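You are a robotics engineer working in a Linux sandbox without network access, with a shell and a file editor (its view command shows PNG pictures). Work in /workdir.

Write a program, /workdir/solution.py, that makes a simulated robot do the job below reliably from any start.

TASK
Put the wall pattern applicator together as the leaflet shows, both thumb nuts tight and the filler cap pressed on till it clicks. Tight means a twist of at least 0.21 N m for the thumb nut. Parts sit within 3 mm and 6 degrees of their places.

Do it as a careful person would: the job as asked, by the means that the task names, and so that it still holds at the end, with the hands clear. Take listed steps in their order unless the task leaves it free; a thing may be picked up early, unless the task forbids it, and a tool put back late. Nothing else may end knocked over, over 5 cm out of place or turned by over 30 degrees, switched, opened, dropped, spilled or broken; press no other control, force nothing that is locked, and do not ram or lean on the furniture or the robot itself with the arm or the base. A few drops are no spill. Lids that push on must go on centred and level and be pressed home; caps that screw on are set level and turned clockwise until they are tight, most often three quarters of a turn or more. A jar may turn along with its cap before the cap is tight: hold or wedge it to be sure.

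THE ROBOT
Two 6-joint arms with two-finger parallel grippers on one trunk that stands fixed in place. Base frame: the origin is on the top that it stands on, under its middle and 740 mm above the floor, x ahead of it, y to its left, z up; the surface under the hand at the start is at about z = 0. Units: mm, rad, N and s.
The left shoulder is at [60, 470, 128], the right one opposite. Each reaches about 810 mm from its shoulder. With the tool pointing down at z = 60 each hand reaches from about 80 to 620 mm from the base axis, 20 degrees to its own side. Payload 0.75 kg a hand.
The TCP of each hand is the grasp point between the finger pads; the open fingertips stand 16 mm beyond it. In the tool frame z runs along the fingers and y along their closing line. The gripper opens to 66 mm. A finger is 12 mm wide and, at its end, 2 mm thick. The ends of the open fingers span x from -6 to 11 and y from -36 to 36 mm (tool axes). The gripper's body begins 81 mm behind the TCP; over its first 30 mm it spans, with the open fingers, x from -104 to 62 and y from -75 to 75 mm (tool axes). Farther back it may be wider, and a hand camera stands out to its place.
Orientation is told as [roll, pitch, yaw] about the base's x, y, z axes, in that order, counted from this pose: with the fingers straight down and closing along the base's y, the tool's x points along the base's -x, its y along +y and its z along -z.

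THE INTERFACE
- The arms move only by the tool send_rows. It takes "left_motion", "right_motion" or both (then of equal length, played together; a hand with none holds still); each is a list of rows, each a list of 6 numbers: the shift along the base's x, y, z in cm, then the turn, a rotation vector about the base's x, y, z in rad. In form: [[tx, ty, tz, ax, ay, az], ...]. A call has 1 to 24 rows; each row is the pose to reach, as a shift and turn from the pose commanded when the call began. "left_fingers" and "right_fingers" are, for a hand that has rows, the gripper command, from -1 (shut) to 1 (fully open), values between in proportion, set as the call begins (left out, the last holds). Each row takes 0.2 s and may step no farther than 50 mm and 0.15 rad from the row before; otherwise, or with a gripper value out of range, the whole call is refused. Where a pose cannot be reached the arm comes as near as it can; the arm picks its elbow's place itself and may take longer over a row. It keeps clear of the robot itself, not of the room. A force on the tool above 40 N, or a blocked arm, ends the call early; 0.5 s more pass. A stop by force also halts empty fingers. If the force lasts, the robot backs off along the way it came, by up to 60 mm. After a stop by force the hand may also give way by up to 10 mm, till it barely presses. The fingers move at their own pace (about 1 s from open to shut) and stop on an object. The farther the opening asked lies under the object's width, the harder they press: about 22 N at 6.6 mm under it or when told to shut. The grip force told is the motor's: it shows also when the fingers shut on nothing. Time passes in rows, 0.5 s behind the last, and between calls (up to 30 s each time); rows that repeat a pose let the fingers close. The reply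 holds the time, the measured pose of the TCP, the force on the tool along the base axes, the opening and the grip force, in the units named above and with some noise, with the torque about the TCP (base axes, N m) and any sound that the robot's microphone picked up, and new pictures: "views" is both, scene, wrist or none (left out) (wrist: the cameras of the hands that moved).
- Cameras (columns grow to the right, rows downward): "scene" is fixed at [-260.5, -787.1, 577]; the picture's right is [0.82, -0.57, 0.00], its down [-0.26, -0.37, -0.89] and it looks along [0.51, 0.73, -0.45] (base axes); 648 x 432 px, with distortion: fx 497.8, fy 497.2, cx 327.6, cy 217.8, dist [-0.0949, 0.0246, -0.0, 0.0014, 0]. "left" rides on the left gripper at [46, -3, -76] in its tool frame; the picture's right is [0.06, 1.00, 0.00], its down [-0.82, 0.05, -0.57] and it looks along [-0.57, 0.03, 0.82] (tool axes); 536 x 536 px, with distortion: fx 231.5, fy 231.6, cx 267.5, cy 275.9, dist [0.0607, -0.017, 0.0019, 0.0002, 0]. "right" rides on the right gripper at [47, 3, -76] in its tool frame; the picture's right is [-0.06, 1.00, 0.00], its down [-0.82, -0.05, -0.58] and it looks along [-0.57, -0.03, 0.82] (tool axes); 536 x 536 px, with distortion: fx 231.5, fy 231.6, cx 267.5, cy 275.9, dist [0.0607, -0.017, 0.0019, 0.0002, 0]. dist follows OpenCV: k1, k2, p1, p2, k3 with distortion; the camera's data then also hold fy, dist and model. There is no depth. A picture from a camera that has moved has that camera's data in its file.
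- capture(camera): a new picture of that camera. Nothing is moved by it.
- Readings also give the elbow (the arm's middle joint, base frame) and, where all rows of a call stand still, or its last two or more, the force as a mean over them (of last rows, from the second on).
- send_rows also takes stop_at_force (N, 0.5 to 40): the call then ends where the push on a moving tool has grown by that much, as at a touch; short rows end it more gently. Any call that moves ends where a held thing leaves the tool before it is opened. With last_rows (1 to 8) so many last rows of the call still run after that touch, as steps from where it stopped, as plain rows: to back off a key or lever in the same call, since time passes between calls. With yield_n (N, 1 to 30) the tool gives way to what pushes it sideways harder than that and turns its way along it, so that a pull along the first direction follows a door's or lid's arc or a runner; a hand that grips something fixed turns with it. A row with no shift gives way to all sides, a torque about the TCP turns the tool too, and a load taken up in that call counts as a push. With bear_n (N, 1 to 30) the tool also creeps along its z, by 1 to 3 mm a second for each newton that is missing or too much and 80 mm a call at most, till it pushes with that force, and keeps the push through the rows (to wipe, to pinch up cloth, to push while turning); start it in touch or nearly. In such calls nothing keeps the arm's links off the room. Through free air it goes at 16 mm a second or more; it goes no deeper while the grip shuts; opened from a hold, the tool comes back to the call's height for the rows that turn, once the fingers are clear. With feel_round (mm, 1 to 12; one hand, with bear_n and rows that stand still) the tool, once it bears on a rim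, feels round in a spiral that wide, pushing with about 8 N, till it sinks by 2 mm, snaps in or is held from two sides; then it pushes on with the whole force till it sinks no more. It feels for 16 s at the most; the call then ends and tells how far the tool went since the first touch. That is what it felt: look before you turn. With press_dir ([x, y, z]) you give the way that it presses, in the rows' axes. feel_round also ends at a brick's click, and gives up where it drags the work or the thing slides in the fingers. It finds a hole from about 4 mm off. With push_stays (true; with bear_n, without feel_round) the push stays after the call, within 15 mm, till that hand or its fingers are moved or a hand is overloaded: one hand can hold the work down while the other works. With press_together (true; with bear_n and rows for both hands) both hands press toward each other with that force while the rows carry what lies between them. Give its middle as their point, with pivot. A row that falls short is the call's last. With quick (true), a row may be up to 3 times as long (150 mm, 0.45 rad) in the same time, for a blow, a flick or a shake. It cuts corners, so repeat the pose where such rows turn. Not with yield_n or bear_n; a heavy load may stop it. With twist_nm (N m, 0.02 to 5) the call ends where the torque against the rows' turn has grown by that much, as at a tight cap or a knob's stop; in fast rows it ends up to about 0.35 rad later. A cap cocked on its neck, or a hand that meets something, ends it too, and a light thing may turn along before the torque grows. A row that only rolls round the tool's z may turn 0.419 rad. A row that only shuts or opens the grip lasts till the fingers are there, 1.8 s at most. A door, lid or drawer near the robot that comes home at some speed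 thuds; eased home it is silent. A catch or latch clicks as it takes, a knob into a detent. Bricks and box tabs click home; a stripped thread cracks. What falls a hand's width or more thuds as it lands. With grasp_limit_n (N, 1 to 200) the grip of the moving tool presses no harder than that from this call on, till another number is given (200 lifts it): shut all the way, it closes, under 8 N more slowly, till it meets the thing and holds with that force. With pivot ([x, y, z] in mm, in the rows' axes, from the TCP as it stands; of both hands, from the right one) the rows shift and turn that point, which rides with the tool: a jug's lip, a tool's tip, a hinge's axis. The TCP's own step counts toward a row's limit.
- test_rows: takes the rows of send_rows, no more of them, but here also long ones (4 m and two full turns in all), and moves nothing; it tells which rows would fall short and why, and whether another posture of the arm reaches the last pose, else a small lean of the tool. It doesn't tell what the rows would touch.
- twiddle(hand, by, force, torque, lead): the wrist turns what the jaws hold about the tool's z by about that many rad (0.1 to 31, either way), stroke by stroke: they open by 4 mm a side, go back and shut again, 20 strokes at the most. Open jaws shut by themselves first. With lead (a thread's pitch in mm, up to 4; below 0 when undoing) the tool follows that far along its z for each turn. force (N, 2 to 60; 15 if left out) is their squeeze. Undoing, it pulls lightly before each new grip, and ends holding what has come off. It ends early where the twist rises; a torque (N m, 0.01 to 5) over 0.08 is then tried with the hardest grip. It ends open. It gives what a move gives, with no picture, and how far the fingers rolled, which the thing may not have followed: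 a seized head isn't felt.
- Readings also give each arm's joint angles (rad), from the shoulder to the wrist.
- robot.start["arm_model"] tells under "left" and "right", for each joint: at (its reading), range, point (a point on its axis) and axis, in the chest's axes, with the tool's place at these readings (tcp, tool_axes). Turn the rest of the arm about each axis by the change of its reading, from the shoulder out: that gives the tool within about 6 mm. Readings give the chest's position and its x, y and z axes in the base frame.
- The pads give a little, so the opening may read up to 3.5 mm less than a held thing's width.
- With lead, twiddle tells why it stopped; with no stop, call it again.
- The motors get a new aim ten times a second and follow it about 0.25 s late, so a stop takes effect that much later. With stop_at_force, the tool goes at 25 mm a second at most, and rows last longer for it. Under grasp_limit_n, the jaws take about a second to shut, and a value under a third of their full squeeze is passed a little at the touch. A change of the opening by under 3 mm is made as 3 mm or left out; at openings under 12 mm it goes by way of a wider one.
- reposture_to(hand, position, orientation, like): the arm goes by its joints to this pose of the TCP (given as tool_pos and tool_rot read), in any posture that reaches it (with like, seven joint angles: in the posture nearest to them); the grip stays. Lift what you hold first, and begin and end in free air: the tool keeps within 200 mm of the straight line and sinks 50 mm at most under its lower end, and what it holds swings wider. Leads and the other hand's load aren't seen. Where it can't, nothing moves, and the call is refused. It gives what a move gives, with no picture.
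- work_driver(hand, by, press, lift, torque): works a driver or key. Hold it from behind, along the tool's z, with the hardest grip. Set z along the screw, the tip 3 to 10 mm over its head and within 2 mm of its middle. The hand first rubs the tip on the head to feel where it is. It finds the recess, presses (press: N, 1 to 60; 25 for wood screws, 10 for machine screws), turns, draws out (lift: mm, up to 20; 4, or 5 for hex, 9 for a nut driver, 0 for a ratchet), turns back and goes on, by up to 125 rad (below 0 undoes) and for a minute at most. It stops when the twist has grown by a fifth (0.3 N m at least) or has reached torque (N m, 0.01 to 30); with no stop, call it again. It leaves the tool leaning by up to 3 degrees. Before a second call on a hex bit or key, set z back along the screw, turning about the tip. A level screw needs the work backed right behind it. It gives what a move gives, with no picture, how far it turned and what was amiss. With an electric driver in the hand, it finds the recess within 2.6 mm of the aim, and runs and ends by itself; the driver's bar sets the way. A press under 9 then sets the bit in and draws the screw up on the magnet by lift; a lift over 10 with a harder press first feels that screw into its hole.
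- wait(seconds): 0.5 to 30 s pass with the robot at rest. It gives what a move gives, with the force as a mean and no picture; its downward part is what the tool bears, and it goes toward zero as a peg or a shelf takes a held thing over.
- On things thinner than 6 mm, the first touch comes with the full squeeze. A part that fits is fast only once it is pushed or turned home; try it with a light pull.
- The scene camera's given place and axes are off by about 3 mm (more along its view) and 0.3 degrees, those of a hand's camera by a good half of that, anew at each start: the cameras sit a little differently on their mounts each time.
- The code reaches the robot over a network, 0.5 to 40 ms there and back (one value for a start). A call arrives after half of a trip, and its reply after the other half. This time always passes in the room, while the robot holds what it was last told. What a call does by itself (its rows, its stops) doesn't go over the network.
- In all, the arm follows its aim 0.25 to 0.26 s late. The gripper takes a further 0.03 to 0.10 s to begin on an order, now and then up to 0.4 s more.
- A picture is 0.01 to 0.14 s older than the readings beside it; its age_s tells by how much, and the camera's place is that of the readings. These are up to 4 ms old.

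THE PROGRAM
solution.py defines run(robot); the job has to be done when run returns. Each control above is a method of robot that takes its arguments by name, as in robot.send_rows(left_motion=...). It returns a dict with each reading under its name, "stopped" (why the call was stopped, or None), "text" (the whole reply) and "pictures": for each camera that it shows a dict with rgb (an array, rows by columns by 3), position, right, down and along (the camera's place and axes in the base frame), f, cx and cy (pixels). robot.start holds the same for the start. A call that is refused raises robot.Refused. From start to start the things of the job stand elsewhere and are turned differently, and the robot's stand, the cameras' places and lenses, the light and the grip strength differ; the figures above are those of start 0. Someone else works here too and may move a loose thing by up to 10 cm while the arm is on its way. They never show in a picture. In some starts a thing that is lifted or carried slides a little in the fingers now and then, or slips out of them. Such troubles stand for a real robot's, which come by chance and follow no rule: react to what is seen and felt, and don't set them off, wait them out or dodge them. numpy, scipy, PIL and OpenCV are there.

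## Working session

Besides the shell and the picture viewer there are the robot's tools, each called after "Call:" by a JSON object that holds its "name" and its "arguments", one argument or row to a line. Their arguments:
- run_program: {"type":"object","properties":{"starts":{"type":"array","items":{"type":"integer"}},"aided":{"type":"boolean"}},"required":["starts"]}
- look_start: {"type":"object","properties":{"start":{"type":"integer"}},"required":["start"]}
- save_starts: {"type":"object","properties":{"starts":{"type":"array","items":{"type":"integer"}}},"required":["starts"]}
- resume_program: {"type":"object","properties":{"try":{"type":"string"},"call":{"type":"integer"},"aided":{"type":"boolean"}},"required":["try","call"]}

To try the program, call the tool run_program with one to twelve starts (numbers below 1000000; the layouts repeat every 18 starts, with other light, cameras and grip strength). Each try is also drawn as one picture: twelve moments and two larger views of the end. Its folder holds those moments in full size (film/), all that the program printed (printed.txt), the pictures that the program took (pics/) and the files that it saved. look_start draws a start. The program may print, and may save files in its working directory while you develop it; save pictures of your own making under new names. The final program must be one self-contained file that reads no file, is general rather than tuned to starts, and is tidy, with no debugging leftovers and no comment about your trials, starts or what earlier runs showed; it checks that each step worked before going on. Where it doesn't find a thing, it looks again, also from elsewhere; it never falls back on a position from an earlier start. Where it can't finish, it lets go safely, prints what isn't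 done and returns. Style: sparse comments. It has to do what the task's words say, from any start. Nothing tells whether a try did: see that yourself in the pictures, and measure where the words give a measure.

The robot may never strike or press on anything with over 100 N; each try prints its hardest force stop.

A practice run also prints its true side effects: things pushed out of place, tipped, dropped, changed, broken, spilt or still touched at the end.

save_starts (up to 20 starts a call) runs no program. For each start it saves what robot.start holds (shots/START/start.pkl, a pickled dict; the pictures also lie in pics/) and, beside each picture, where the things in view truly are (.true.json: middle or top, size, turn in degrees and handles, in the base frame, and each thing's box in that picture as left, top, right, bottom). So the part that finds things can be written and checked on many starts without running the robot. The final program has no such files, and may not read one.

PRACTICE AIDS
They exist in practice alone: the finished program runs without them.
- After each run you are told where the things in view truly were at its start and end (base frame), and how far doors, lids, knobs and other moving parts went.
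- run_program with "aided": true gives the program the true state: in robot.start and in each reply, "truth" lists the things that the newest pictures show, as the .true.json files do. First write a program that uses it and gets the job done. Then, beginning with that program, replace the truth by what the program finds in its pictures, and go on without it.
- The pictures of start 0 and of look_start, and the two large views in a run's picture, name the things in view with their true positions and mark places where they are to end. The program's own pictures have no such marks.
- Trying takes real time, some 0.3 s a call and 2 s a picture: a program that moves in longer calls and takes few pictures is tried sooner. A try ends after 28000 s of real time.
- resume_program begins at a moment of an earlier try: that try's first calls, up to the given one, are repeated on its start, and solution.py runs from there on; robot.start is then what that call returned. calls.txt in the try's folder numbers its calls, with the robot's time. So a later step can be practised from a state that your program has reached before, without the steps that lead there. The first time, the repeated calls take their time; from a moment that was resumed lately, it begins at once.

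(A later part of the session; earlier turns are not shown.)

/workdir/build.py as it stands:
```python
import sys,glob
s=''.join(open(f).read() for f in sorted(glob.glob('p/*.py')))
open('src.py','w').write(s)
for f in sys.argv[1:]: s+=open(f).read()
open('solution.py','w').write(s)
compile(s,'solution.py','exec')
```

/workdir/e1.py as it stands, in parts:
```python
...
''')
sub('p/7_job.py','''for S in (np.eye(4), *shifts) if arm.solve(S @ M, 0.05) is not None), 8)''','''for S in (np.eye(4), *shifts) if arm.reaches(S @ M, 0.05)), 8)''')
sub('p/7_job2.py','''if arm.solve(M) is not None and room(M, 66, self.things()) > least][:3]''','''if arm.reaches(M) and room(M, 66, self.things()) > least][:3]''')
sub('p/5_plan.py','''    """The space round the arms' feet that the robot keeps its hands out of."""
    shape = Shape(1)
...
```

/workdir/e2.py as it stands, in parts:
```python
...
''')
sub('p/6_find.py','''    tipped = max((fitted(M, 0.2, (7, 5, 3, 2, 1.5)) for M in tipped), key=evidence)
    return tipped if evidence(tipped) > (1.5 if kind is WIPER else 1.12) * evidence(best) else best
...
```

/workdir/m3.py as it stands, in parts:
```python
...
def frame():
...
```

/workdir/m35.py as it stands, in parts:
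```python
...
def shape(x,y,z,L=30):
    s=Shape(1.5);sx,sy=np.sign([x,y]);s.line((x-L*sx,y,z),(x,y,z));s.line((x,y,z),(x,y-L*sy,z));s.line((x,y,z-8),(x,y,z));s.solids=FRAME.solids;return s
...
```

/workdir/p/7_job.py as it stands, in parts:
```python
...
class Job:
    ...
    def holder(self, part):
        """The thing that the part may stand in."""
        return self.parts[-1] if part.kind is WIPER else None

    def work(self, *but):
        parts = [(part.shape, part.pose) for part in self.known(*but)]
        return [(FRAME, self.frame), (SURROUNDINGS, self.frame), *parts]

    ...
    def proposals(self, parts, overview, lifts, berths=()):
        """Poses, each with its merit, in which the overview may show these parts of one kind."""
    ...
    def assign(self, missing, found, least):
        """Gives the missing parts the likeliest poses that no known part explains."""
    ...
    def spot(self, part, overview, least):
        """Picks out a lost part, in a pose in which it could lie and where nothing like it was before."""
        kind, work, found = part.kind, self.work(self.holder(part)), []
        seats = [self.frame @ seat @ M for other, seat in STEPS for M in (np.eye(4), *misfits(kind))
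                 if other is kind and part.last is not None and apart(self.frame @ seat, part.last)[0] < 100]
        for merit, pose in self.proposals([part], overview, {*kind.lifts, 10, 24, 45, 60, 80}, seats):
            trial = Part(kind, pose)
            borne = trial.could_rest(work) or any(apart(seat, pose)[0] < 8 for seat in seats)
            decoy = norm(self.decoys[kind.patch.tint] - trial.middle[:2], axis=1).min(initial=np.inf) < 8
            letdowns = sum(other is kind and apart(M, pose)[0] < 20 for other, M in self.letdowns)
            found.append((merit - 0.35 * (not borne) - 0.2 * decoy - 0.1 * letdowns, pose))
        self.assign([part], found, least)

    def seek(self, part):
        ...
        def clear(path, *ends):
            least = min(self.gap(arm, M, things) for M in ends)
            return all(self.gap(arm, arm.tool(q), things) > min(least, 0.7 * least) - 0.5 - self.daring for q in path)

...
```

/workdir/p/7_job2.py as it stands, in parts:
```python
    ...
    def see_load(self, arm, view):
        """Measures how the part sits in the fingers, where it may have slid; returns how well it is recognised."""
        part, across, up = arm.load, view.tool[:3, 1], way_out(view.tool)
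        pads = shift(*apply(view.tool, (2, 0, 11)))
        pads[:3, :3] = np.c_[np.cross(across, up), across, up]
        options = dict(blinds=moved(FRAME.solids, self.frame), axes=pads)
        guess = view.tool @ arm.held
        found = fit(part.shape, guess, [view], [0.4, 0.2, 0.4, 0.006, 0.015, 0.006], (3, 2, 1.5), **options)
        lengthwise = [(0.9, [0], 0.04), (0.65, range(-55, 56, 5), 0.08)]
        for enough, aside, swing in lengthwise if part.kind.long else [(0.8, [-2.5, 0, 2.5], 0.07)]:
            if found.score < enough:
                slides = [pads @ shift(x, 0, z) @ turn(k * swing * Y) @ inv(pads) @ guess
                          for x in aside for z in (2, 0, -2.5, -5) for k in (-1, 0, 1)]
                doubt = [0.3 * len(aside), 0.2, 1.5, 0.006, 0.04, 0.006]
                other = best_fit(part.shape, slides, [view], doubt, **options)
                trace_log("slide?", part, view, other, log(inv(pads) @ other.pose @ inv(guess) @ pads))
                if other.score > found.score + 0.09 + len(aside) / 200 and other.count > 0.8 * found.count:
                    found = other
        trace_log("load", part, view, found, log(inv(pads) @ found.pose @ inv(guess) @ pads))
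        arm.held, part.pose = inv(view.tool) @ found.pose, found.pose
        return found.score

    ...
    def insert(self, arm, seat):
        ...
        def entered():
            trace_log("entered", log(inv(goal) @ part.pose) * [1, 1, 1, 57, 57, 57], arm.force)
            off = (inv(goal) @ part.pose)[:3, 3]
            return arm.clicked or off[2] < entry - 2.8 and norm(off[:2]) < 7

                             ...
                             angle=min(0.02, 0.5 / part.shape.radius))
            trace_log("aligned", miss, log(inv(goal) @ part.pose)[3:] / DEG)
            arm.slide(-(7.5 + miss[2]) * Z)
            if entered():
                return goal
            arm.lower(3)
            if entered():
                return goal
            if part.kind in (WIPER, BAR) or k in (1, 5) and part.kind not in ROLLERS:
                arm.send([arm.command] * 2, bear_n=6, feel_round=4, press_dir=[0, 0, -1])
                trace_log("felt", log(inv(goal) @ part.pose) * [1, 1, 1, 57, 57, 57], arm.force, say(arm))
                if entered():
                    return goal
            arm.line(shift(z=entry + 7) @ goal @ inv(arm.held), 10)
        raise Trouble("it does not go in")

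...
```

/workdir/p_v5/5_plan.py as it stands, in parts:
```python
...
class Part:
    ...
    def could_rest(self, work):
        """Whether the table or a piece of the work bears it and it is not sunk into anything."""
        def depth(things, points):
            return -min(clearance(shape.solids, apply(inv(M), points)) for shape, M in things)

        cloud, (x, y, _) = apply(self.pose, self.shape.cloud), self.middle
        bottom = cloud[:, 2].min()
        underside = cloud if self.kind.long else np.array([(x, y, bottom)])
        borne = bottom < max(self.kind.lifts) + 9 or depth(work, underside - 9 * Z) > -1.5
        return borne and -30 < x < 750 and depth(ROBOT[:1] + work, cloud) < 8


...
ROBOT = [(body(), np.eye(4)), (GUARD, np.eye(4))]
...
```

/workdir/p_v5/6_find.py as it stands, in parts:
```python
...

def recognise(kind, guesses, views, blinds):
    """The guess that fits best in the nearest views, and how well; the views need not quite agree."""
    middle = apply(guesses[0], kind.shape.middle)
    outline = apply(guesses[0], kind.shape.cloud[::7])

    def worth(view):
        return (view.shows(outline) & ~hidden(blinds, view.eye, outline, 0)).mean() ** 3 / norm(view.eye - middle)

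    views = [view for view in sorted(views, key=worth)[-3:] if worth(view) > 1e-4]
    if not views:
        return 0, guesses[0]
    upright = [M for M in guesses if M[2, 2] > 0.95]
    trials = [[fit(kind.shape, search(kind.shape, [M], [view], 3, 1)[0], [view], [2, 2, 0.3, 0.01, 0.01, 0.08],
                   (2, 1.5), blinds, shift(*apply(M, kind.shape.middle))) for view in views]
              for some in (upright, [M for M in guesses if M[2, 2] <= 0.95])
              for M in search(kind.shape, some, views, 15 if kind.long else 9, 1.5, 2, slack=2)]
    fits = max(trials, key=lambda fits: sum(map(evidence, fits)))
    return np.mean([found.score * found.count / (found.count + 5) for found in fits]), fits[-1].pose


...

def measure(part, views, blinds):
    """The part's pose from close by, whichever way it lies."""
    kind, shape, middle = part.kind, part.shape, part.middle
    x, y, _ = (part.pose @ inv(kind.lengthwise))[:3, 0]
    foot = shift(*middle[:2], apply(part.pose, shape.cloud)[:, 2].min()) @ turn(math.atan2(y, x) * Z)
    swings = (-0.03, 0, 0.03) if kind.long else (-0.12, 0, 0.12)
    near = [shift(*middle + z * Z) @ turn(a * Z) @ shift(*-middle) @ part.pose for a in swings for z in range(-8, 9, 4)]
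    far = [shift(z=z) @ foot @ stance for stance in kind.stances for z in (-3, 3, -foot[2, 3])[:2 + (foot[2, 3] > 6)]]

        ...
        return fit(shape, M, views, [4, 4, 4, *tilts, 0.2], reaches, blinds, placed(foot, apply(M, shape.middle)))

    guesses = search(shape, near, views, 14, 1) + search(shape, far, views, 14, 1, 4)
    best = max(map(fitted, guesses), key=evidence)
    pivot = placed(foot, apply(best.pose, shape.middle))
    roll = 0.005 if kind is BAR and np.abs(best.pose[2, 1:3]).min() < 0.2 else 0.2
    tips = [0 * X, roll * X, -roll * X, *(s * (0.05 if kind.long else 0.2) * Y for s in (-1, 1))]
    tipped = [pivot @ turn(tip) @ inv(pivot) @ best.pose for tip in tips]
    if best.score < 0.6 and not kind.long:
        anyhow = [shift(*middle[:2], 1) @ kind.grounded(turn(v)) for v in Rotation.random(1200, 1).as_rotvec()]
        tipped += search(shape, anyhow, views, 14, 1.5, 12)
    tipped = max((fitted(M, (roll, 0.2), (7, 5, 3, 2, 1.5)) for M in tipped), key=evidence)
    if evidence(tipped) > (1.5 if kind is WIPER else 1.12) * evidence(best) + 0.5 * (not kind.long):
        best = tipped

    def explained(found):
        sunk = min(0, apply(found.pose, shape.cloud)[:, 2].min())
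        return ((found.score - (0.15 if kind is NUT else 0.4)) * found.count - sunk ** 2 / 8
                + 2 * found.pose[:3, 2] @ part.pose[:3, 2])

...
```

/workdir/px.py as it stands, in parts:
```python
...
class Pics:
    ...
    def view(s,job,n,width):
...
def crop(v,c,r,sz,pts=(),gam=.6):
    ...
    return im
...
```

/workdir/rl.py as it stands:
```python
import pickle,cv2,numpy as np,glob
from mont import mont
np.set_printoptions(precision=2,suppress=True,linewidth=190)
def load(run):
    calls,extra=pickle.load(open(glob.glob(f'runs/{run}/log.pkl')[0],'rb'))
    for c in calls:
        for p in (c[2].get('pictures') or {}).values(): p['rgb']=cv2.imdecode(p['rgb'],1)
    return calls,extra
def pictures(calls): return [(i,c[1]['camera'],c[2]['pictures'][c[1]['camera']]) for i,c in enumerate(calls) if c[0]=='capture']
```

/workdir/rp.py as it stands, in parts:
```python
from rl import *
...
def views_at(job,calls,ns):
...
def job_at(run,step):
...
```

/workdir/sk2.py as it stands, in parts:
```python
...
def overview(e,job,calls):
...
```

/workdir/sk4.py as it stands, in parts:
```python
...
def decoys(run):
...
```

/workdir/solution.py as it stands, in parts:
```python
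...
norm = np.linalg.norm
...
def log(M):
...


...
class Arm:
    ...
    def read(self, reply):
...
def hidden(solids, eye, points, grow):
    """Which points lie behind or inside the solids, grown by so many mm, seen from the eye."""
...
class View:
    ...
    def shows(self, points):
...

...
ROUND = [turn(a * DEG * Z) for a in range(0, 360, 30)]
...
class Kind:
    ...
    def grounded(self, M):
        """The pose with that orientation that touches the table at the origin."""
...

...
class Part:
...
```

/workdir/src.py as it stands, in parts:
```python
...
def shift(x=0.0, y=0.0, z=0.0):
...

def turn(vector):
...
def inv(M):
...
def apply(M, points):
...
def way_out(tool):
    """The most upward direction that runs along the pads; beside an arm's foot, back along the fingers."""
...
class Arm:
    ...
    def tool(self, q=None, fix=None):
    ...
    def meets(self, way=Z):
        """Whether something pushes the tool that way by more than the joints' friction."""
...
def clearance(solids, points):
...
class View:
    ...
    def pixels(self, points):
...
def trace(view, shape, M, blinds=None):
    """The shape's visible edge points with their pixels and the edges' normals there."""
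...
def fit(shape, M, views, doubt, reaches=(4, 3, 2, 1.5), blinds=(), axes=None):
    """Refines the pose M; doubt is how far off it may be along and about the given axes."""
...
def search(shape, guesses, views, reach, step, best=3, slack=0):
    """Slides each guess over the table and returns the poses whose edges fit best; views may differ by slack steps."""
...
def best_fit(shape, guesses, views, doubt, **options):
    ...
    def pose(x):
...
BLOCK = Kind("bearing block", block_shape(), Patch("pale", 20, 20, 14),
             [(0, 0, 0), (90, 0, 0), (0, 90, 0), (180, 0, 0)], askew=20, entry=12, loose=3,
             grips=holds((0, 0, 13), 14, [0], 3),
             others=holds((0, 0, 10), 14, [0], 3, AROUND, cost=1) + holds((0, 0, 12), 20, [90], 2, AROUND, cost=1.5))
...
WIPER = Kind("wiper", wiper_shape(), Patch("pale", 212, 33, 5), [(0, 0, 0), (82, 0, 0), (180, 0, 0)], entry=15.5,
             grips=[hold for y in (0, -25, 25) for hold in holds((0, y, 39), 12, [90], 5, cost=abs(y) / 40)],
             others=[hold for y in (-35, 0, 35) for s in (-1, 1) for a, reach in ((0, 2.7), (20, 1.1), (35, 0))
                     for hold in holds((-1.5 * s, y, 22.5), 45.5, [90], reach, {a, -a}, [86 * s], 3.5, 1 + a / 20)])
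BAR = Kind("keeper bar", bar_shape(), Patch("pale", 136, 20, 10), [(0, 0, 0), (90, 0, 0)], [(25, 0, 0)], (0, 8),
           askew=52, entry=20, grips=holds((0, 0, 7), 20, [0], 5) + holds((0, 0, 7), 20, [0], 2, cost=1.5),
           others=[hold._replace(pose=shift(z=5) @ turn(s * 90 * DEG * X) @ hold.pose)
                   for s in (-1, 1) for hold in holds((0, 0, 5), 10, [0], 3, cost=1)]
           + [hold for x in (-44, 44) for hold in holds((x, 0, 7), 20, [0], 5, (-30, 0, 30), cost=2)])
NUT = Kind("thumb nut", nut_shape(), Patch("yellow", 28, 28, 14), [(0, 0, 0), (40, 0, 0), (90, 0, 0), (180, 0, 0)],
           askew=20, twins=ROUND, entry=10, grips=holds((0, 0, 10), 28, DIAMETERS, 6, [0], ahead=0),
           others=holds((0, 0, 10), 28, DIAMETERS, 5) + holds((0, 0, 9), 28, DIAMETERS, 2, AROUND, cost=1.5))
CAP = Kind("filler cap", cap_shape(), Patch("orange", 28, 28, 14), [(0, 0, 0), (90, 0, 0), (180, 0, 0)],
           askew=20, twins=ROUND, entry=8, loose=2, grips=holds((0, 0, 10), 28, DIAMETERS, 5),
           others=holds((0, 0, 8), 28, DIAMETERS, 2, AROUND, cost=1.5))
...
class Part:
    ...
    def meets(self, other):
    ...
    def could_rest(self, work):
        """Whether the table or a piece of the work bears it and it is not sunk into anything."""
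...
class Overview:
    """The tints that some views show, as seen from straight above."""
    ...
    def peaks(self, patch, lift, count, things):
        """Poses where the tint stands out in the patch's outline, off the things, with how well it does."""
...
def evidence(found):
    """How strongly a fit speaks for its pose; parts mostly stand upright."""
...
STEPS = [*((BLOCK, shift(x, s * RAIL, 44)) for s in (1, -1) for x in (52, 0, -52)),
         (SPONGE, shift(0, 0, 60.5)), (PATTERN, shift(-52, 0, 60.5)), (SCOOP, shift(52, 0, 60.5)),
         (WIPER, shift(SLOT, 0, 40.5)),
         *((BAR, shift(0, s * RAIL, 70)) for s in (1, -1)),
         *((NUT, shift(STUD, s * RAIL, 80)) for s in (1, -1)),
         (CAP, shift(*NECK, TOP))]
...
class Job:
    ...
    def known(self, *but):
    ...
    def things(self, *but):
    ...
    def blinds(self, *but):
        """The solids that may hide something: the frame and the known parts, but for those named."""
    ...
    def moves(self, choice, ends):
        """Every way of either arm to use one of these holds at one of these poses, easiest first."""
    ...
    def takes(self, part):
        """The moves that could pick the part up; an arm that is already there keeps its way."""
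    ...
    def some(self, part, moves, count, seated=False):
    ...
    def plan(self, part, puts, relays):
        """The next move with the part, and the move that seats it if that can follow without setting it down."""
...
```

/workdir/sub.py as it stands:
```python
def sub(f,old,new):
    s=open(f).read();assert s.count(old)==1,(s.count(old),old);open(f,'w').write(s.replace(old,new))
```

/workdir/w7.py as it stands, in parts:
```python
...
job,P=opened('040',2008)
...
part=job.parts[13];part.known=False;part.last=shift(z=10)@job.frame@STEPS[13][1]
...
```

View /workdir/v/a.png

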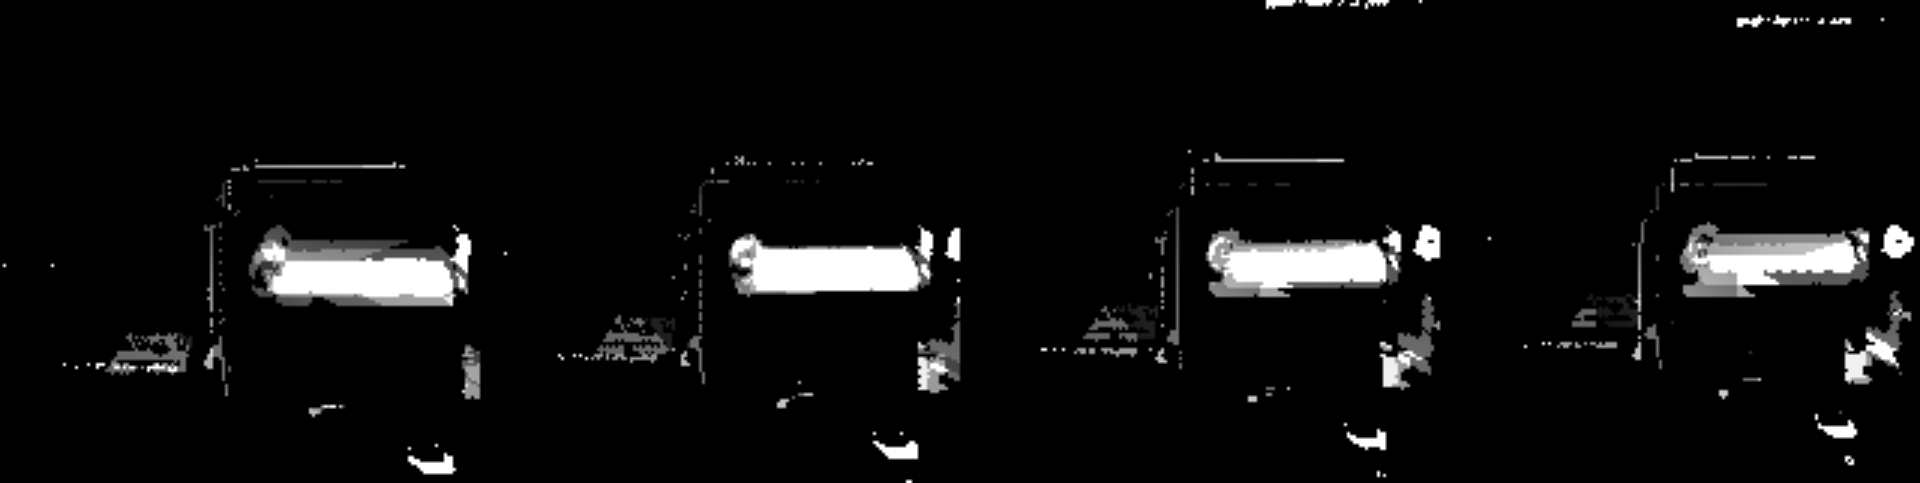

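```bash
cd /workdir && cat > w8.py <<'EOF'
from w7 import *
def tumbled(kind,point,views,blinds,n=400):
    anyhow=[shift(*point)@turn(v)@shift(*-kind.shape.middle) for v in Rotation.random(n,1).as_rotvec()]
    G=search(kind.shape,anyhow,views,12,1.5,5,slack=1)
    return max((fit(kind.shape,M,views,[4,4,4,.2,.2,.2],(5,3,2,1.5),blinds,shift(*apply(M,kind.shape.middle))) for M in G),key=evidence)
if __name__=='__main__':
    ov=Overview(V,part.last[:2,3],(100,100));best=None
    for lift in range(20,96,10):
        for m,M in ov.peaks(NUT.patch,lift,3,job.things()):
            t=time.time();f=tumbled(NUT,M[:3,3]+8*Z,V,job.blinds())
            print(lift,'%.2f'%m,M[:3,3].round(),'%.2f/%d'%(f.score,f.count),apply(f.pose,NUT.shape.middle).round(),f.pose[:3,2].round(2),'%.1fs'%(time.time()-t))
            if best is None or evidence(f)>evidence(best): best=f
    pickle.dump(best.pose,open('v/w8.pkl','wb'))
    cv2.imwrite('v/a.png',np.hstack([crop(v,v.pixels(apply(best.pose,NUT.shape.middle)),50,400,[trace(v,NUT.shape,best.pose,job.blinds())[1]]) for v in V]))
    part.pose,part.known=best.pose,True
    puts=job.moves(NUT.grips,[job.frame@STEPS[13][1]@t for t in NUT.twins])
    for job.daring in 0,2,4:
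        move,put=job.plan(part,puts,0);print(job.daring,len(job.some(part,job.takes(part),50)),move and (move.arm.side,(part.pose@move.hold.pose)[:3,1:3].T.round(2),move.end[:3,3]),put is move)
EOF
python3 w8.py 2>&1 | tail -34
```

```text
20 0.08 [261. -45.  20.] 0.47/208 [248. -46.  26.] [0.01 0.98 0.21] 1.3s
20 0.07 [222. -12.  20.] 0.41/169 [222.  -0.  26.] [ 0.99  0.01 -0.14] 1.2s
20 0.05 [336. -45.  20.] 0.43/234 [349. -48.  27.] [ 0.   -0.99 -0.1 ] 1.2s
30 0.07 [219. -18.  30.] 0.41/177 [222. -24.  38.] [-0.98 -0.   -0.19] 1.2s
30 0.07 [264. -48.  30.] 0.53/111 [255. -36.  41.] [-0.01 -0.94 -0.35] 1.1s
30 0.07 [306.   3.  30.] 0.32/88 [296.   6.  40.] [ 0.11 -0.96 -0.26] 1.1s
40 0.17 [303.   3.  40.] 0.37/57 [299.  -9.  49.] [-0.32  0.64  0.7 ] 1.2s
40 0.07 [339.   3.  40.] 0.26/23 [335.  14.  48.] [-0.1  -0.91 -0.41] 1.2s
40 0.06 [366. -51.  40.] 0.44/212 [355. -44.  52.] [ 0.   -0.94 -0.33] 1.2s
50 0.24 [303.  -0.  50.] 0.55/55 [315.   0.  61.] [-0.5  -0.32  0.8 ] 1.2s
50 0.20 [ 390. -102.   50.] 0.54/207 [ 400. -112.   57.] [-0.63 -0.   -0.77] 1.1s
50 0.11 [336.   3.  50.] 0.57/49 [324.  -3.  57.] [-0.56 -0.27  0.79] 1.3s
60 0.31 [303.  -3.  60.] 0.47/152 [305.  -5.  75.] [-0.04  0.28  0.96] 1.3s
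60 0.15 [ 387. -126.   60.] 0.55/206 [ 389. -115.   67.] [-0.63 -0.01 -0.77] 1.0s
60 0.14 [336.   3.  60.] 0.37/112 [329.   5.  65.] [-0.18 -0.93 -0.31] 1.2s
70 0.20 [303.  -6.  70.] 0.91/183 [302.  -6.  79.] [-0.02  0.34  0.94] 1.2s
70 0.11 [333.   3.  70.] 0.48/85 [325.  15.  74.] [0.21 0.9  0.37] 1.2s
70 0.10 [390. -48.  70.] 0.34/258 [384. -54.  73.] [-0.01 -0.99 -0.12] 1.2s
80 0.19 [ 366. -126.   80.] 0.49/205 [ 375. -117.   86.] [-0.63 -0.09 -0.77] 1.0s
80 0.19 [306. -12.  80.] 0.89/184 [303.  -6.  79.] [-0.02  0.34  0.94] 1.3s
80 0.17 [321.  48.  80.] 0.53/118 [328.  52.  85.] [0.95 0.   0.32] 1.2s
90 0.22 [321.  42.  90.] 0.50/138 [322.  46. 103.] [0.95 0.   0.33] 1.1s
90 0.15 [312. -21.  90.] 0.38/290 [309. -34.  97.] [-0.    1.   -0.08] 1.3s
90 0.13 [339.  -6.  90.] 0.37/218 [329.  -9.  91.] [ 0.01 -1.   -0.03] 1.2s
0 48 ('left', array([[ 1.  , -0.01,  0.02],
       [ 0.02, -0.17, -0.99]]), array([180.,  40.,   0.])) False
2 50 ('left', array([[ 1.  , -0.01,  0.02],
       [ 0.02, -0.34, -0.94]]), array([291.58, -26.07,  80.  ])) True
4 50 ('left', array([[ 1.  , -0.01,  0.02],
       [ 0.02, -0.34, -0.94]]), array([291.58, -26.07,  80.  ])) True
```

View /workdir/v/a.png

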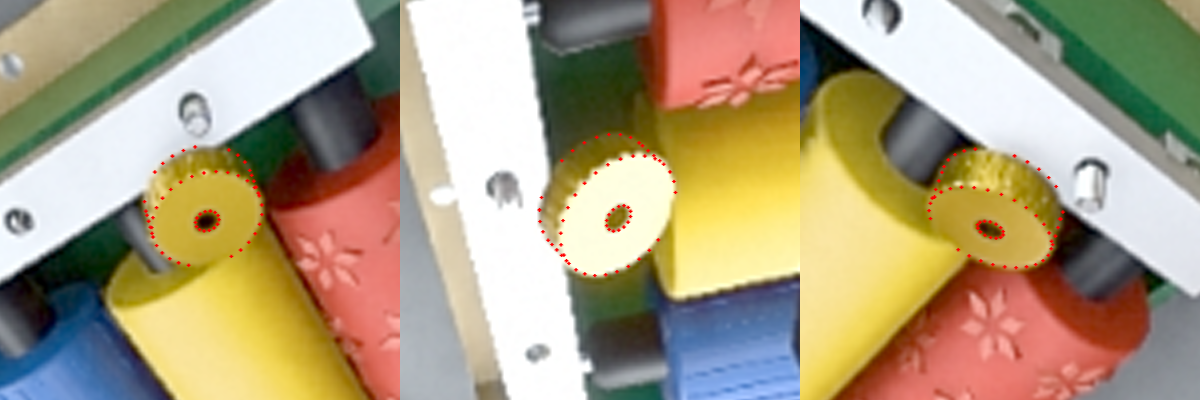

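```bash
cd /workdir && python3 - <<'EOF'
from sub import sub
sub('p/6_find.py','''def recognise(kind, guesses, views, blinds):
    """The guess that fits best in the nearest views, and how well; the views need not quite agree."""
    middle = apply(guesses[0], kind.shape.middle)
    outline = apply(guesses[0], kind.shape.cloud[::7])

    def worth(view):
        return (view.shows(outline) & ~hidden(blinds, view.eye, outline, 0)).mean() ** 3 / norm(view.eye - middle)

    views = [view for view in sorted(views, key=worth)[-3:] if worth(view) > 1e-4]
    if not views:
''','''def nearest(shape, M, views, blinds):
    """The few views that show the shape best."""
    middle, outline = apply(M, shape.middle), apply(M, shape.cloud[::7])

    def worth(view):
        return (view.shows(outline) & ~hidden(blinds, view.eye, outline, 0)).mean() ** 3 / norm(view.eye - middle)

    return [view for view in sorted(views, key=worth)[-3:] if worth(view) > 1e-4]


def recognise(kind, guesses, views, blinds):
    """The guess that fits best in the nearest views, and how well; the views need not quite agree."""
    views = nearest(kind.shape, guesses[0], views, blinds)
    if not views:
''')
sub('p/6_find.py','''def measure(part, views, blinds):''','''def tumbled(kind, foot):
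    """Poses of a small part that lies anyhow with its lowest point there."""
    count = 400 if kind.twins is ROUND else 1200
    return [shift(*foot) @ kind.grounded(turn(v)) for v in Rotation.random(count, 1).as_rotvec()]


def askew(kind, overview, things, blinds):
    """Poses, each with its merit, in which the overview may show a small part lying anyhow on top of the things."""
    shape, found = kind.shape, []
    peaks = [peak for lift in range(0, 91, 9) for peak in overview.peaks(kind.patch, lift, 3, things)]
    for _, M in sorted(peaks, key=lambda peak: -peak[0])[:18]:
        if views := nearest(shape, M, overview.views, blinds):
            best = max((fit(shape, guess, views, [4, 4, 4, 0.2, 0.2, 0.2], (5, 3, 2, 1.5), blinds)
                        for guess in search(shape, tumbled(kind, M[:3, 3]), views, 12, 1.5, 5, slack=1)), key=evidence)
            found.append((best.score * best.count / (best.count + 15), best.pose))
    return found


def measure(part, views, blinds):''')
sub('p/6_find.py','''        anyhow = [shift(*middle[:2], 1) @ kind.grounded(turn(v)) for v in Rotation.random(1200, 1).as_rotvec()]
        tipped += search(shape, anyhow, views, 14, 1.5, 12)
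''','''        tipped += search(shape, tumbled(kind, foot[:3, 3] if foot[2, 3] > 30 else (*middle[:2], 1)), views, 14, 1.5, 12)
''')
sub('p/7_job.py','''        kind, work, found = part.kind, self.work(self.holder(part)), []
''','''        kind, work = part.kind, self.work(self.holder(part))
''')
sub('p/7_job.py','''        for merit, pose in self.proposals([part], overview, {*kind.lifts, 10, 24, 45, 60, 80}, seats):
            trial = Part(kind, pose)
''','''
        def rated(merit, pose):
            trial = Part(kind, pose)
''')
sub('p/7_job.py','''            found.append((merit - 0.35 * (not borne) - 0.2 * decoy - 0.1 * letdowns, pose))
        self.assign([part], found, least)
''','''            return merit - 0.35 * (not borne) - 0.2 * decoy - 0.1 * letdowns, pose

        found = [rated(*pair) for pair in self.proposals([part], overview, {*kind.lifts, 10, 24, 45, 60, 80}, seats)]
        self.assign([part], found, 0.82)
        if not part.known and not kind.long:
            above = Overview(overview.views, apply(self.frame, (26, 0, 0))[:2], (160, 160))
            found += [rated(*pair) for pair in askew(kind, above, self.things(), self.blinds()) if pair[0] > 0.6]
        if not part.known:
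            self.assign([part], found, least)
''')
EOF
python3 build.py dev0.py dev1.py >/dev/null; cp final_v2.py solution.py
cat > w9.py <<'EOF'
from w7 import *
t=time.time();job.spot(part,Overview(V,part.last[:2,3],(240,240)),.68);print(src.TXT,time.time()-t)
ns=[n for n,s in P.all if 750<=n<=785];V2=[P.view(job,n,66) for n in ns];part.known=False;src.TXT.clear()
t=time.time();job.spot(part,Overview(V2),.55);print(src.TXT,time.time()-t)
EOF
python3 w9.py 2>&1 | tail -5
cat > w10.py <<'EOF'
from rp import *
import glob,re
for d in sorted(glob.glob('runs/03[1-9]_*/log.txt')):
    L=open(d).read().split('\n');on=False;cur=None
    for l in L:
        w=l.split()
        if len(w)>2 and w[1]=='STEP': on=w[2] in('12','13')
        if not on or len(w)<2: continue
        v=[float(x) for x in re.findall(r'-?\d+\.\d*',l)]
        if w[1]=='load': cur=[d.split('/')[1],w[0],'s%.2f'%v[0],'d(%.1f %.1f)'%(v[1],v[3])]
        if cur and w[1] in('entered',): cur.append('(%.1f %.1f|%.1f)'%(v[0],v[1],v[2]))
        if cur and w[1] in('aligned','felt'): cur.append(w[1][0].upper())
        if cur and w[1] in('stroke','TROUBLE'):
            if len(cur)>7 or w[1]=='TROUBLE': print(*cur,l[4:60] if w[1]=='TROUBLE' else '')
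            else: print('ok',cur[5],end=' ',file=open('v/ok.txt','a'))
            cur=None
EOF
rm -f v/ok.txt; python3 w10.py | cut -c1-220; grep -o 'ok' v/ok.txt | wc -l; cut -c1-1200 v/ok.txt
```

```text
[] 15.807296752929688
[] 38.616822242736816
032_start249 979 s0.89 d(0.3 0.1) A (1.7 0.9|10.7) (1.8 1.1|10.5) A (-0.4 0.9|10.3) (-0.2 1.2|10.1) F (-0.8 -2.2|4.5) 
032_start257 1081 s0.89 d(0.0 -0.0)  TROUBLE thumb nut dropped for the test
032_start257 1148 s0.57 d(0.3 -0.0) A (-0.4 0.2|7.3) (-0.4 0.2|7.3) A (0.1 0.8|9.2) (0.1 0.8|9.1) F (0.8 1.7|8.0) A (0.7 3.4|9.6) (0.7 3.4|9.5) A (-0.6 0.2|3.9) 
034_start272 502 s0.77 d(-0.1 -0.1) A (0.7 0.2|7.4) (0.5 0.2|7.3) A (0.6 1.3|7.4) (0.5 1.3|7.3) F (-1.4 0.4|5.2) 
034_start273 1273 s0.42 d(-0.1 -0.1)  TROUBLE thumb nut the fingers do not get down to it
034_start274 492 s0.91 d(0.2 0.1) TROUBLE thumb nut it is not where it was
034_start279 615 s0.32 d(-0.1 -0.5) TROUBLE thumb nut it is not where it was
54
ok (0.1 1.0|6.7) ok (-0.8 0.0|6.5) ok (0.3 0.2|6.2) ok (0.1 0.1|7.6) ok (0.2 0.1|6.5) ok (-0.2 0.2|6.3) ok (-0.2 -0.2|6.8) ok (-0.7 -0.1|6.9) ok (0.5 -0.4|6.0) ok (0.1 0.4|8.5) ok (0.5 0.1|6.2) ok (-0.1 -0.3|6.7) ok (-0.0 0.6|6.0) ok (0.2 -0.2|5.6) ok (0.1 0.3|6.8) ok (0.5 0.2|6.2) ok (0.1 -0.1|6.2) ok (-0.8 -0.1|5.9) ok (-0.4 -0.2|6.7) ok (0.3 -0.1|6.3) ok (-0.4 0.4|6.9) ok (0.0 0.2|6.7) ok (-0.5 0.1|6.2) ok (-0.4 0.6|6.1) ok (2.9 1.0|9.1) ok (0.1 0.1|6.5) ok (0.1 -0.2|7.5) ok (-0.6 0.1|5.8) ok (0.3 -0.2|6.2) ok (-0.2 -0.4|6.3) ok (0.3 -0.2|6.4) ok (-0.1 -0.1|6.5) ok (0.3 -0.4|6.0) ok (-0.2 -0.4|6.8) ok (0.4 0.4|6.5) ok (0.1 -0.5|6.5) ok (0.3 0.3|6.2) ok (0.4 -0.2|5.9) ok (-0.0 0.2|6.0) ok (3.0 0.2|9.5) ok (0.6 0.8|6.7) ok (0.4 0.2|6.3) ok (-0.1 0.3|6.1) ok (-0.1 -0.2|6.6) ok (0.6 -0.3|6.3) ok (-0.1 -0.0|6.4) ok (0.2 -0.0|5.9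) ok (-0.1 -0.4|6.5) ok (-0.5 0.3|7.0) ok (0.0 -0.6|6.6) ok (0.1 0.3|6.0) ok (0.2 0.1|7.2) ok (-0.0 -0.0|7.2) ok (0.1 -0.4|6.9) 
```

```bash
cd /workdir && cat > w11.py <<'EOF'
from rp import *
import glob,re
R=[]
for d in sorted(glob.glob('runs/03[1489]_*/log.txt')):
    run=d.split('/')[1];L=open(d).read().split('\n');on=False;cur=None;E=[]
    for l in L:
        w=l.split()
        if len(w)>2 and w[1]=='STEP': on=w[2] in('12','13')
        if not on or len(w)<2: continue
        v=[float(x) for x in re.findall(r'-?\d+\.\d*',l)]
        if w[1]=='load': cur=int(w[0])
        if cur and w[1]=='entered': E.append((cur,v[:3]));cur=None
    if not E: continue
    try: job,calls,LOG=job_at(run,12)
    except Exception as e: continue
    for n,off in E:
        v=views_at(job,calls,[n])[0];g=[e for e in LOG if e[0]==n and e[1]=='load'][-1][7]
        across,up=v.tool[:3,1],way_out(v.tool);pads=shift(*apply(v.tool,(2,0,11)));pads[:3,:3]=np.c_[np.cross(across,up),across,up]
        G=[pads@shift(x,0,z)@inv(pads)@g for x in(-2,0,2) for z in(-2,0,2)]
        f=best_fit(NUT.shape,G,[v],[2,.2,2,.006,.03,.006],axes=pads,blinds=[])
        dd=f.pose[:3,3]-g[:3,3];R.append((off[2],dd[2],norm(dd[:2]),f.score))
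R=np.array(R);R=R[R[:,0]<8.2];print(len(R),R[:,0].mean(),R[:,0].std(),(R[:,0]+R[:,1]).mean(),(R[:,0]+R[:,1]).std(),np.corrcoef(R[:,0],R[:,1])[0,1]);print(R[R[:,0].argsort()].T.round(1))
EOF
timeout 570 python3 w11.py 2>&1 | tail -12; sed -i 's/^t=time.time();job.spot(part,Overview(V,/_a=src.askew\ndef askew(*a):\n    r=_a(*a);print([(round(m,2),apply(M,NUT.shape.middle).round().tolist()) for m,M in r if m>.5]);return r\nsrc.askew=askew\n&/' w9.py; python3 w9.py | tail
```

```text
Traceback (most recent call last):
  File "/workdir/w11.py", line 22, in <module>
    R=np.array(R);R=R[R[:,0]<8.2];print(len(R),R[:,0].mean(),R[:,0].std(),(R[:,0]+R[:,1]).mean(),(R[:,0]+R[:,1]).std(),np.corrcoef(R[:,0],R[:,1])[0,1]);print(R[R[:,0].argsort()].T.round(1))
                      ~^^^^^
IndexError: too many indices for array: array is 1-dimensional, but 2 were indexed
[(np.float64(0.68), [290.0, 177.0, 96.0]), (np.float64(0.59), [383.0, 173.0, 101.0]), (np.float64(0.63), [488.0, 142.0, 78.0]), (np.float64(0.72), [470.0, 121.0, 97.0]), (np.float64(0.62), [478.0, 129.0, 88.0]), (np.float64(0.77), [303.0, -6.0, 77.0])]
[] 15.093806266784668
[(np.float64(0.9), [303.0, -7.0, 79.0]), (np.float64(0.9), [303.0, -7.0, 79.0]), (np.float64(0.69), [228.0, 184.0, 14.0]), (np.float64(0.68), [224.0, 184.0, 24.0]), (np.float64(0.52), [415.0, 211.0, 15.0]), (np.float64(0.58), [413.0, 212.0, 19.0])]
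[] 34.09705352783203
```

```bash
cd /workdir && cat > w12.py <<'EOF'
from w7 import *
M=pickle.load(open('v/w8.pkl','rb'));t=Part(NUT,M);work=job.work()
print(t.could_rest(work),[p.kind.name for p in job.known() if t.meets(p)],norm(job.decoys['yellow']-t.middle[:2],axis=1).min())
cloud=apply(M,NUT.shape.cloud)
print([round(clearance(s.solids,apply(inv(N),cloud)),1) for s,N in work])
EOF
python3 w12.py; python3 - <<'EOF'
from rp import *
try: job_at('034_start272',12)
except Exception as e:
    import traceback;traceback.print_exc()
EOF
ls runs/034_start272
```

```text
False [] 257.2288623679329
[np.float64(5.4), np.float64(46.7), np.float64(171.2), np.float64(171.2), np.float64(171.2), np.float64(43.0), np.float64(4.1), np.float64(12.8), np.float64(-0.9), np.float64(5.8), np.float64(30.1), np.float64(81.0), np.float64(168.2), np.float64(0.5), np.float64(164.2), np.float64(252.0), np.float64(132.5)]
calls.txt
film.png
log.txt
printed.txt
solution.pyTraceback (most recent call last):
  File "<stdin>", line 2, in <module>
  File "/workdir/rp.py", line 21, in job_at
    calls,(LOG,S)=load(run);r=Replay(calls);r.start=calls[S[step]['call']][2];return restore(r,S[step]),calls,LOG
                  ~~~~^^^^^
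  File "/workdir/rl.py", line 5, in load
    calls,extra=pickle.load(open(glob.glob(f'runs/{run}/log.pkl')[0],'rb'))
                                 ~~~~~~~~~~~~~~~~~~~~~~~~~~~~~~~~^^^
IndexError: list index out of range
```

```bash
cd /workdir && python3 - <<'EOF'
from sub import sub
sub('p/5_plan.py','''        """Whether the table or a piece of the work bears it and it is not sunk into anything."""
        def depth(things, points):
            return -min(clearance(shape.solids, apply(inv(M), points)) for shape, M in things)
''','''        """Whether the table or the work bears it, or it is wedged there, and it is not sunk into anything."""
        def gaps(things, points):
            return np.array([clearance(shape.solids, apply(inv(M), points)) for shape, M in things])
''')
sub('p/5_plan.py','''        borne = bottom < max(self.kind.lifts) + 9 or depth(work, underside - 9 * Z) > -1.5
        return borne and -30 < x < 750 and depth(ROBOT[:1] + work, cloud) < 8
''','''        borne = bottom < max(self.kind.lifts) + 9 or gaps(work, underside - 9 * Z).min() < 1.5
        near = gaps(ROBOT[:1] + work, cloud)
        return (borne or (abs(near) < 2.5).sum() > 1) and -30 < x < 750 and near.min() > -8
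''')
sub('p/6_find.py','''        if views := nearest(shape, M, overview.views, blinds):
''','''        if views := [view for view in nearest(shape, M, overview.views, blinds) if norm(view.eye - M[:3, 3]) < 340]:
''')
EOF
python3 build.py dev0.py dev1.py >/dev/null; cp final_v2.py solution.py; python3 w9.py | tail; ls runs/*/log.pkl | tr '\n' ' '; df -h . | tail -1
```

```text
[(np.float64(0.56), [415.0, 135.0, 104.0]), (np.float64(0.65), [422.0, 156.0, 91.0]), (np.float64(0.66), [423.0, 166.0, 86.0]), (np.float64(0.77), [303.0, -6.0, 77.0])]
['0 found thumb nut 0.77 [302.97  -5.73  77.42] [-0.17  0.24  0.95] None'] 8.397272109985352
[(np.float64(0.8), [302.0, -6.0, 81.0]), (np.float64(0.77), [303.0, -9.0, 76.0]), (np.float64(0.54), [290.0, 188.0, 96.0]), (np.float64(0.61), [400.0, 235.0, 105.0]), (np.float64(0.58), [395.0, 232.0, 95.0]), (np.float64(0.54), [407.0, 175.0, 87.0]), (np.float64(0.61), [400.0, 174.0, 96.0]), (np.float64(0.55), [402.0, 230.0, 88.0])]
['0 found thumb nut 0.80 [302.05  -6.42  81.39] [ 0.47 -0.15  0.87] None'] 20.48289179801941
runs/003_start0/log.pkl runs/007_start0/log.pkl runs/007_start9/log.pkl runs/008_start0/log.pkl runs/009_start0/log.pkl runs/010_start0/log.pkl runs/011_start0/log.pkl runs/011_start3/log.pkl runs/011_start9/log.pkl runs/012_start9/log.pkl runs/013_start0/log.pkl runs/014_start0/log.pkl runs/014_start9/log.pkl runs/015_start0/log.pkl runs/015_start10/log.pkl runs/015_start2/log.pkl runs/016_start2/log.pkl runs/017_start0/log.pkl runs/018_start0/log.pkl runs/019_start0/log.pkl runs/020_start0/log.pkl runs/021_start0/log.pkl runs/022_start100/log.pkl runs/022_start101/log.pkl runs/022_start102/log.pkl runs/022_start103/log.pkl runs/022_start104/log.pkl runs/022_start105/log.pkl runs/022_start106/log.pkl runs/022_start107/log.pkl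 runs/022_start108/log.pkl runs/023_start109/log.pkl runs/023_start110/log.pkl runs/023_start111/log.pkl runs/023_start112/log.pkl runs/023_start113/log.pkl runs/023_start114/log.pkl runs/023_start115/log.pkl runs/023_start116/log.pkl runs/023_start117/log.pkl runs/025_start0/log.pkl runs/025_start1/log.pkl runs/025_start5/log.pkl runs/026_start3/log.pkl runs/027_start214/log.pkl runs/035_start240/log.pkl runs/035_start273/log.pkl runs/035_start289/log.pkl runs/035_start295/log.pkl runs/035_start296/log.pkl runs/035_start297/log.pkl runs/035_start301/log.pkl runs/035_start304/log.pkl runs/038_start0/log.pkl runs/038_start1004/log.pkl runs/038_start17/log.pkl runs/038_start9/log.pkl runs/039_start1002/log.pkl runs/039_start1003/log.pkl runs/039_start1004/log.pkl runs/039_start17/log.pkl /dev/vda        252G  6.1G   76G   8% /
```

```bash
cd /workdir && python3 - <<'EOF'
from sub import sub
sub('p/6_find.py','''def tumbled(kind, foot):
    """Poses of a small part that lies anyhow with its lowest point there."""
    count = 400 if kind.twins is ROUND else 1200
    return [shift(*foot) @ kind.grounded(turn(v)) for v in Rotation.random(count, 1).as_rotvec()]
''','''def tumbled(kind, middle):
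    """Poses of a small part turned every way about its middle."""
    turns = Rotation.random(500 if kind.twins is ROUND else 1200, 1).as_rotvec()
    return [shift(*middle) @ turn(v) @ shift(*-kind.shape.middle) for v in turns]
''')
sub('p/6_find.py','''            best = max((fit(shape, guess, views, [4, 4, 4, 0.2, 0.2, 0.2], (5, 3, 2, 1.5), blinds)
                        for guess in search(shape, tumbled(kind, M[:3, 3]), views, 12, 1.5, 5, slack=1)), key=evidence)
''','''            guesses = search(shape, tumbled(kind, M[:3, 3] + 9 * Z), views, 12, 1.5, 6, slack=1)
            best = max((fit(shape, guess, views, [4, 4, 4, 0.2, 0.2, 0.2], (5, 3, 2, 1.5), blinds)
                        for guess in guesses), key=evidence)
''')
sub('p/6_find.py','''    if best.score < 0.6 and not kind.long:
        tipped += search(shape, tumbled(kind, foot[:3, 3] if foot[2, 3] > 30 else (*middle[:2], 1)), views, 14, 1.5, 12)
''','''    if foot[2, 3] > 30 and not kind.long:
        tipped += search(shape, tumbled(kind, pivot[:3, 3]), views, 8, 1, 8, slack=1)
    if best.score < 0.6 and not kind.long:
        anyhow = [shift(*middle[:2], 1) @ kind.grounded(M) for M in tumbled(kind, middle)]
        tipped += search(shape, anyhow, views, 14, 1.5, 12)
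''')
EOF
python3 build.py dev0.py dev1.py >/dev/null; cp final_v2.py solution.py; cat >> w9.py <<'EOF'
for VV in V[:2],V[1:]:
    f=measure(part,VV,job.blinds(part));print(f.score,apply(f.pose,NUT.shape.middle),f.pose[:3,2])
EOF
python3 w9.py | cut -c1-250| tail; sed -i "s/runs\/03\[1489\]_/runs\/0[23][5689]_/" w11.py; python3 w11.py | tail
```

```text
[(np.float64(0.53), [419.0, 145.0, 98.0]), (np.float64(0.65), [422.0, 160.0, 89.0]), (np.float64(0.67), [420.0, 173.0, 82.0]), (np.float64(0.78), [303.0, -5.0, 77.0])]
['0 found thumb nut 0.78 [303.05  -5.46  77.05] [ 0.09 -0.26  0.96] None'] 9.210304737091064
[(np.float64(0.8), [302.0, -7.0, 81.0]), (np.float64(0.73), [302.0, -10.0, 75.0]), (np.float64(0.54), [290.0, 188.0, 96.0]), (np.float64(0.6), [401.0, 233.0, 100.0]), (np.float64(0.59), [402.0, 231.0, 90.0]), (np.float64(0.56), [304.0, -5.0, 91.0]), 
['0 found thumb nut 0.80 [302.13  -7.31  80.55] [0.28 0.46 0.84] None'] 23.312212228775024
0.9504132231404959 [302.64  -6.3   78.31] [-0.03  0.35  0.94]
0.9186991869918699 [302.39  -6.2   78.58] [-0.02  0.34  0.94]Traceback (most recent call last):
  File "/workdir/w11.py", line 22, in <module>
    R=np.array(R);R=R[R[:,0]<8.2];print(len(R),R[:,0].mean(),R[:,0].std(),(R[:,0]+R[:,1]).mean(),(R[:,0]+R[:,1]).std(),np.corrcoef(R[:,0],R[:,1])[0,1]);print(R[R[:,0].argsort()].T.round(1))
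                      ~^^^^^
IndexError: too many indices for array: array is 1-dimensional, but 2 were indexed
```

```bash
cd /workdir && cat dev3.py; python3 - <<'EOF'
from sub import sub
sub('p/7_job2.py','''        lengthwise = [(0.9, [0], 0.04), (0.65, range(-55, 56, 5), 0.08)]
        for enough, aside, swing in lengthwise if part.kind.long else [(0.8, [-2.5, 0, 2.5], 0.07)]:
''','''        stages = [(1, [-2.5, 0, 2.5], 0.07, 0.02) if part.kind is NUT else (0.8, [-2.5, 0, 2.5], 0.07, 0.105)]
        if part.kind.long:
            stages = [(0.9, [0], 0.04, 0.095), (0.65, range(-55, 56, 5), 0.08, 0.2)]
        for enough, aside, swing, margin in stages:
''')
sub('p/7_job2.py','''other.score > found.score + 0.09 + len(aside) / 200 and''','''other.score > found.score + margin and''')
sub('p/7_job2.py','''off[2] < entry - 2.8 and''','''off[2] < entry - (2 if part.kind is NUT else 2.8) and''')
sub('p/7_job2.py','''            if part.kind in (WIPER, BAR) or k in (1, 5) and part.kind not in ROLLERS:
''','''            if part.kind in (WIPER, BAR) or part.kind in (BLOCK, CAP) and k in (1, 5):
''')
EOF
grep -n "def insert" -A32 p/7_job2.py | grep -v trace_log
```

```text
# test harness: lets go of some parts on the way, so that the recovery gets practised
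LIMIT[0] = 3300
DOOM = {}
_pick, _send = Job.pick, Arm.send
def pick(job, arm, part, hold, **k):
    DOOM['rows'] = None
    _pick(job, arm, part, hold, **k)
    rng = DOOM.setdefault('rng', np.random.default_rng(int(abs(job.frame[0, 3]) * 1000)))
    if DOOM.get('n', 0) < 4 and not k and rng.random() < (0.1 if part.kind is BLOCK else 0.2): DOOM['rows'] = int(rng.integers(3, 32))
def send(arm, poses, opening=None, **options):
    k = DOOM.get('rows')
    if arm.load and k is not None:
        if k < len(poses):
            DOOM['rows'] = None; DOOM['n'] = DOOM.get('n', 0) + 1
            if k: _send(arm, poses[:k], opening, **options)
            part, arm.load = arm.load, None
            trace_log('DROP', part.kind.name, part.middle)
            _send(arm, poses[k:k + 3], min(66, arm.width + 12))
            part.pose, part.known = arm.tool() @ arm.held, False
            raise Trouble('dropped for the test')
        DOOM['rows'] -= len(poses)
    _send(arm, poses, opening, **options)
Job.pick, Arm.send = pick, send
244:    def insert(self, arm, seat):
245-        """Gets the load started in its seat and returns where that seat is."""
246-        part, entry = arm.load, arm.load.kind.entry
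247-
248-        def entered():
250-            off = (inv(goal) @ part.pose)[:3, 3]
251-            return arm.clicked or off[2] < entry - (2 if part.kind is NUT else 2.8) and norm(off[:2]) < 7
252-
253-        arm.clicked = False
254-        step = 3.5 if part.kind in ROLLERS else 1.3
255-        for k, offset in enumerate([(0, 0), (0, 0), (0, step), (0, -step), (1.3, 0), (-1.3, 0)]):
256-            if k % 4 == 0:
257-                goal = self.line_up(arm, seat)
258-            miss = arm.align(goal @ shift(*offset, entry + 2.5) @ inv(arm.held), arm.held[:3, 3],
259-                             angle=min(0.02, 0.5 / part.shape.radius))
261-            arm.slide(-(7.5 + miss[2]) * Z)
262-            if entered():
263-                return goal
264-            arm.lower(3)
265-            if entered():
266-                return goal
267-            if part.kind in (WIPER, BAR) or part.kind in (BLOCK, CAP) and k in (1, 5):
268-                arm.send([arm.command] * 2, bear_n=6, feel_round=4, press_dir=[0, 0, -1])
270-                if entered():
271-                    return goal
272-            arm.line(shift(z=entry + 7) @ goal @ inv(arm.held), 10)
273-        raise Trouble("it does not go in")
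274-
275-    def rub(self, arm, goal, sway):
276-        """Moves the load to and fro along its length, so that an end that rests on the frame drops in."""
```

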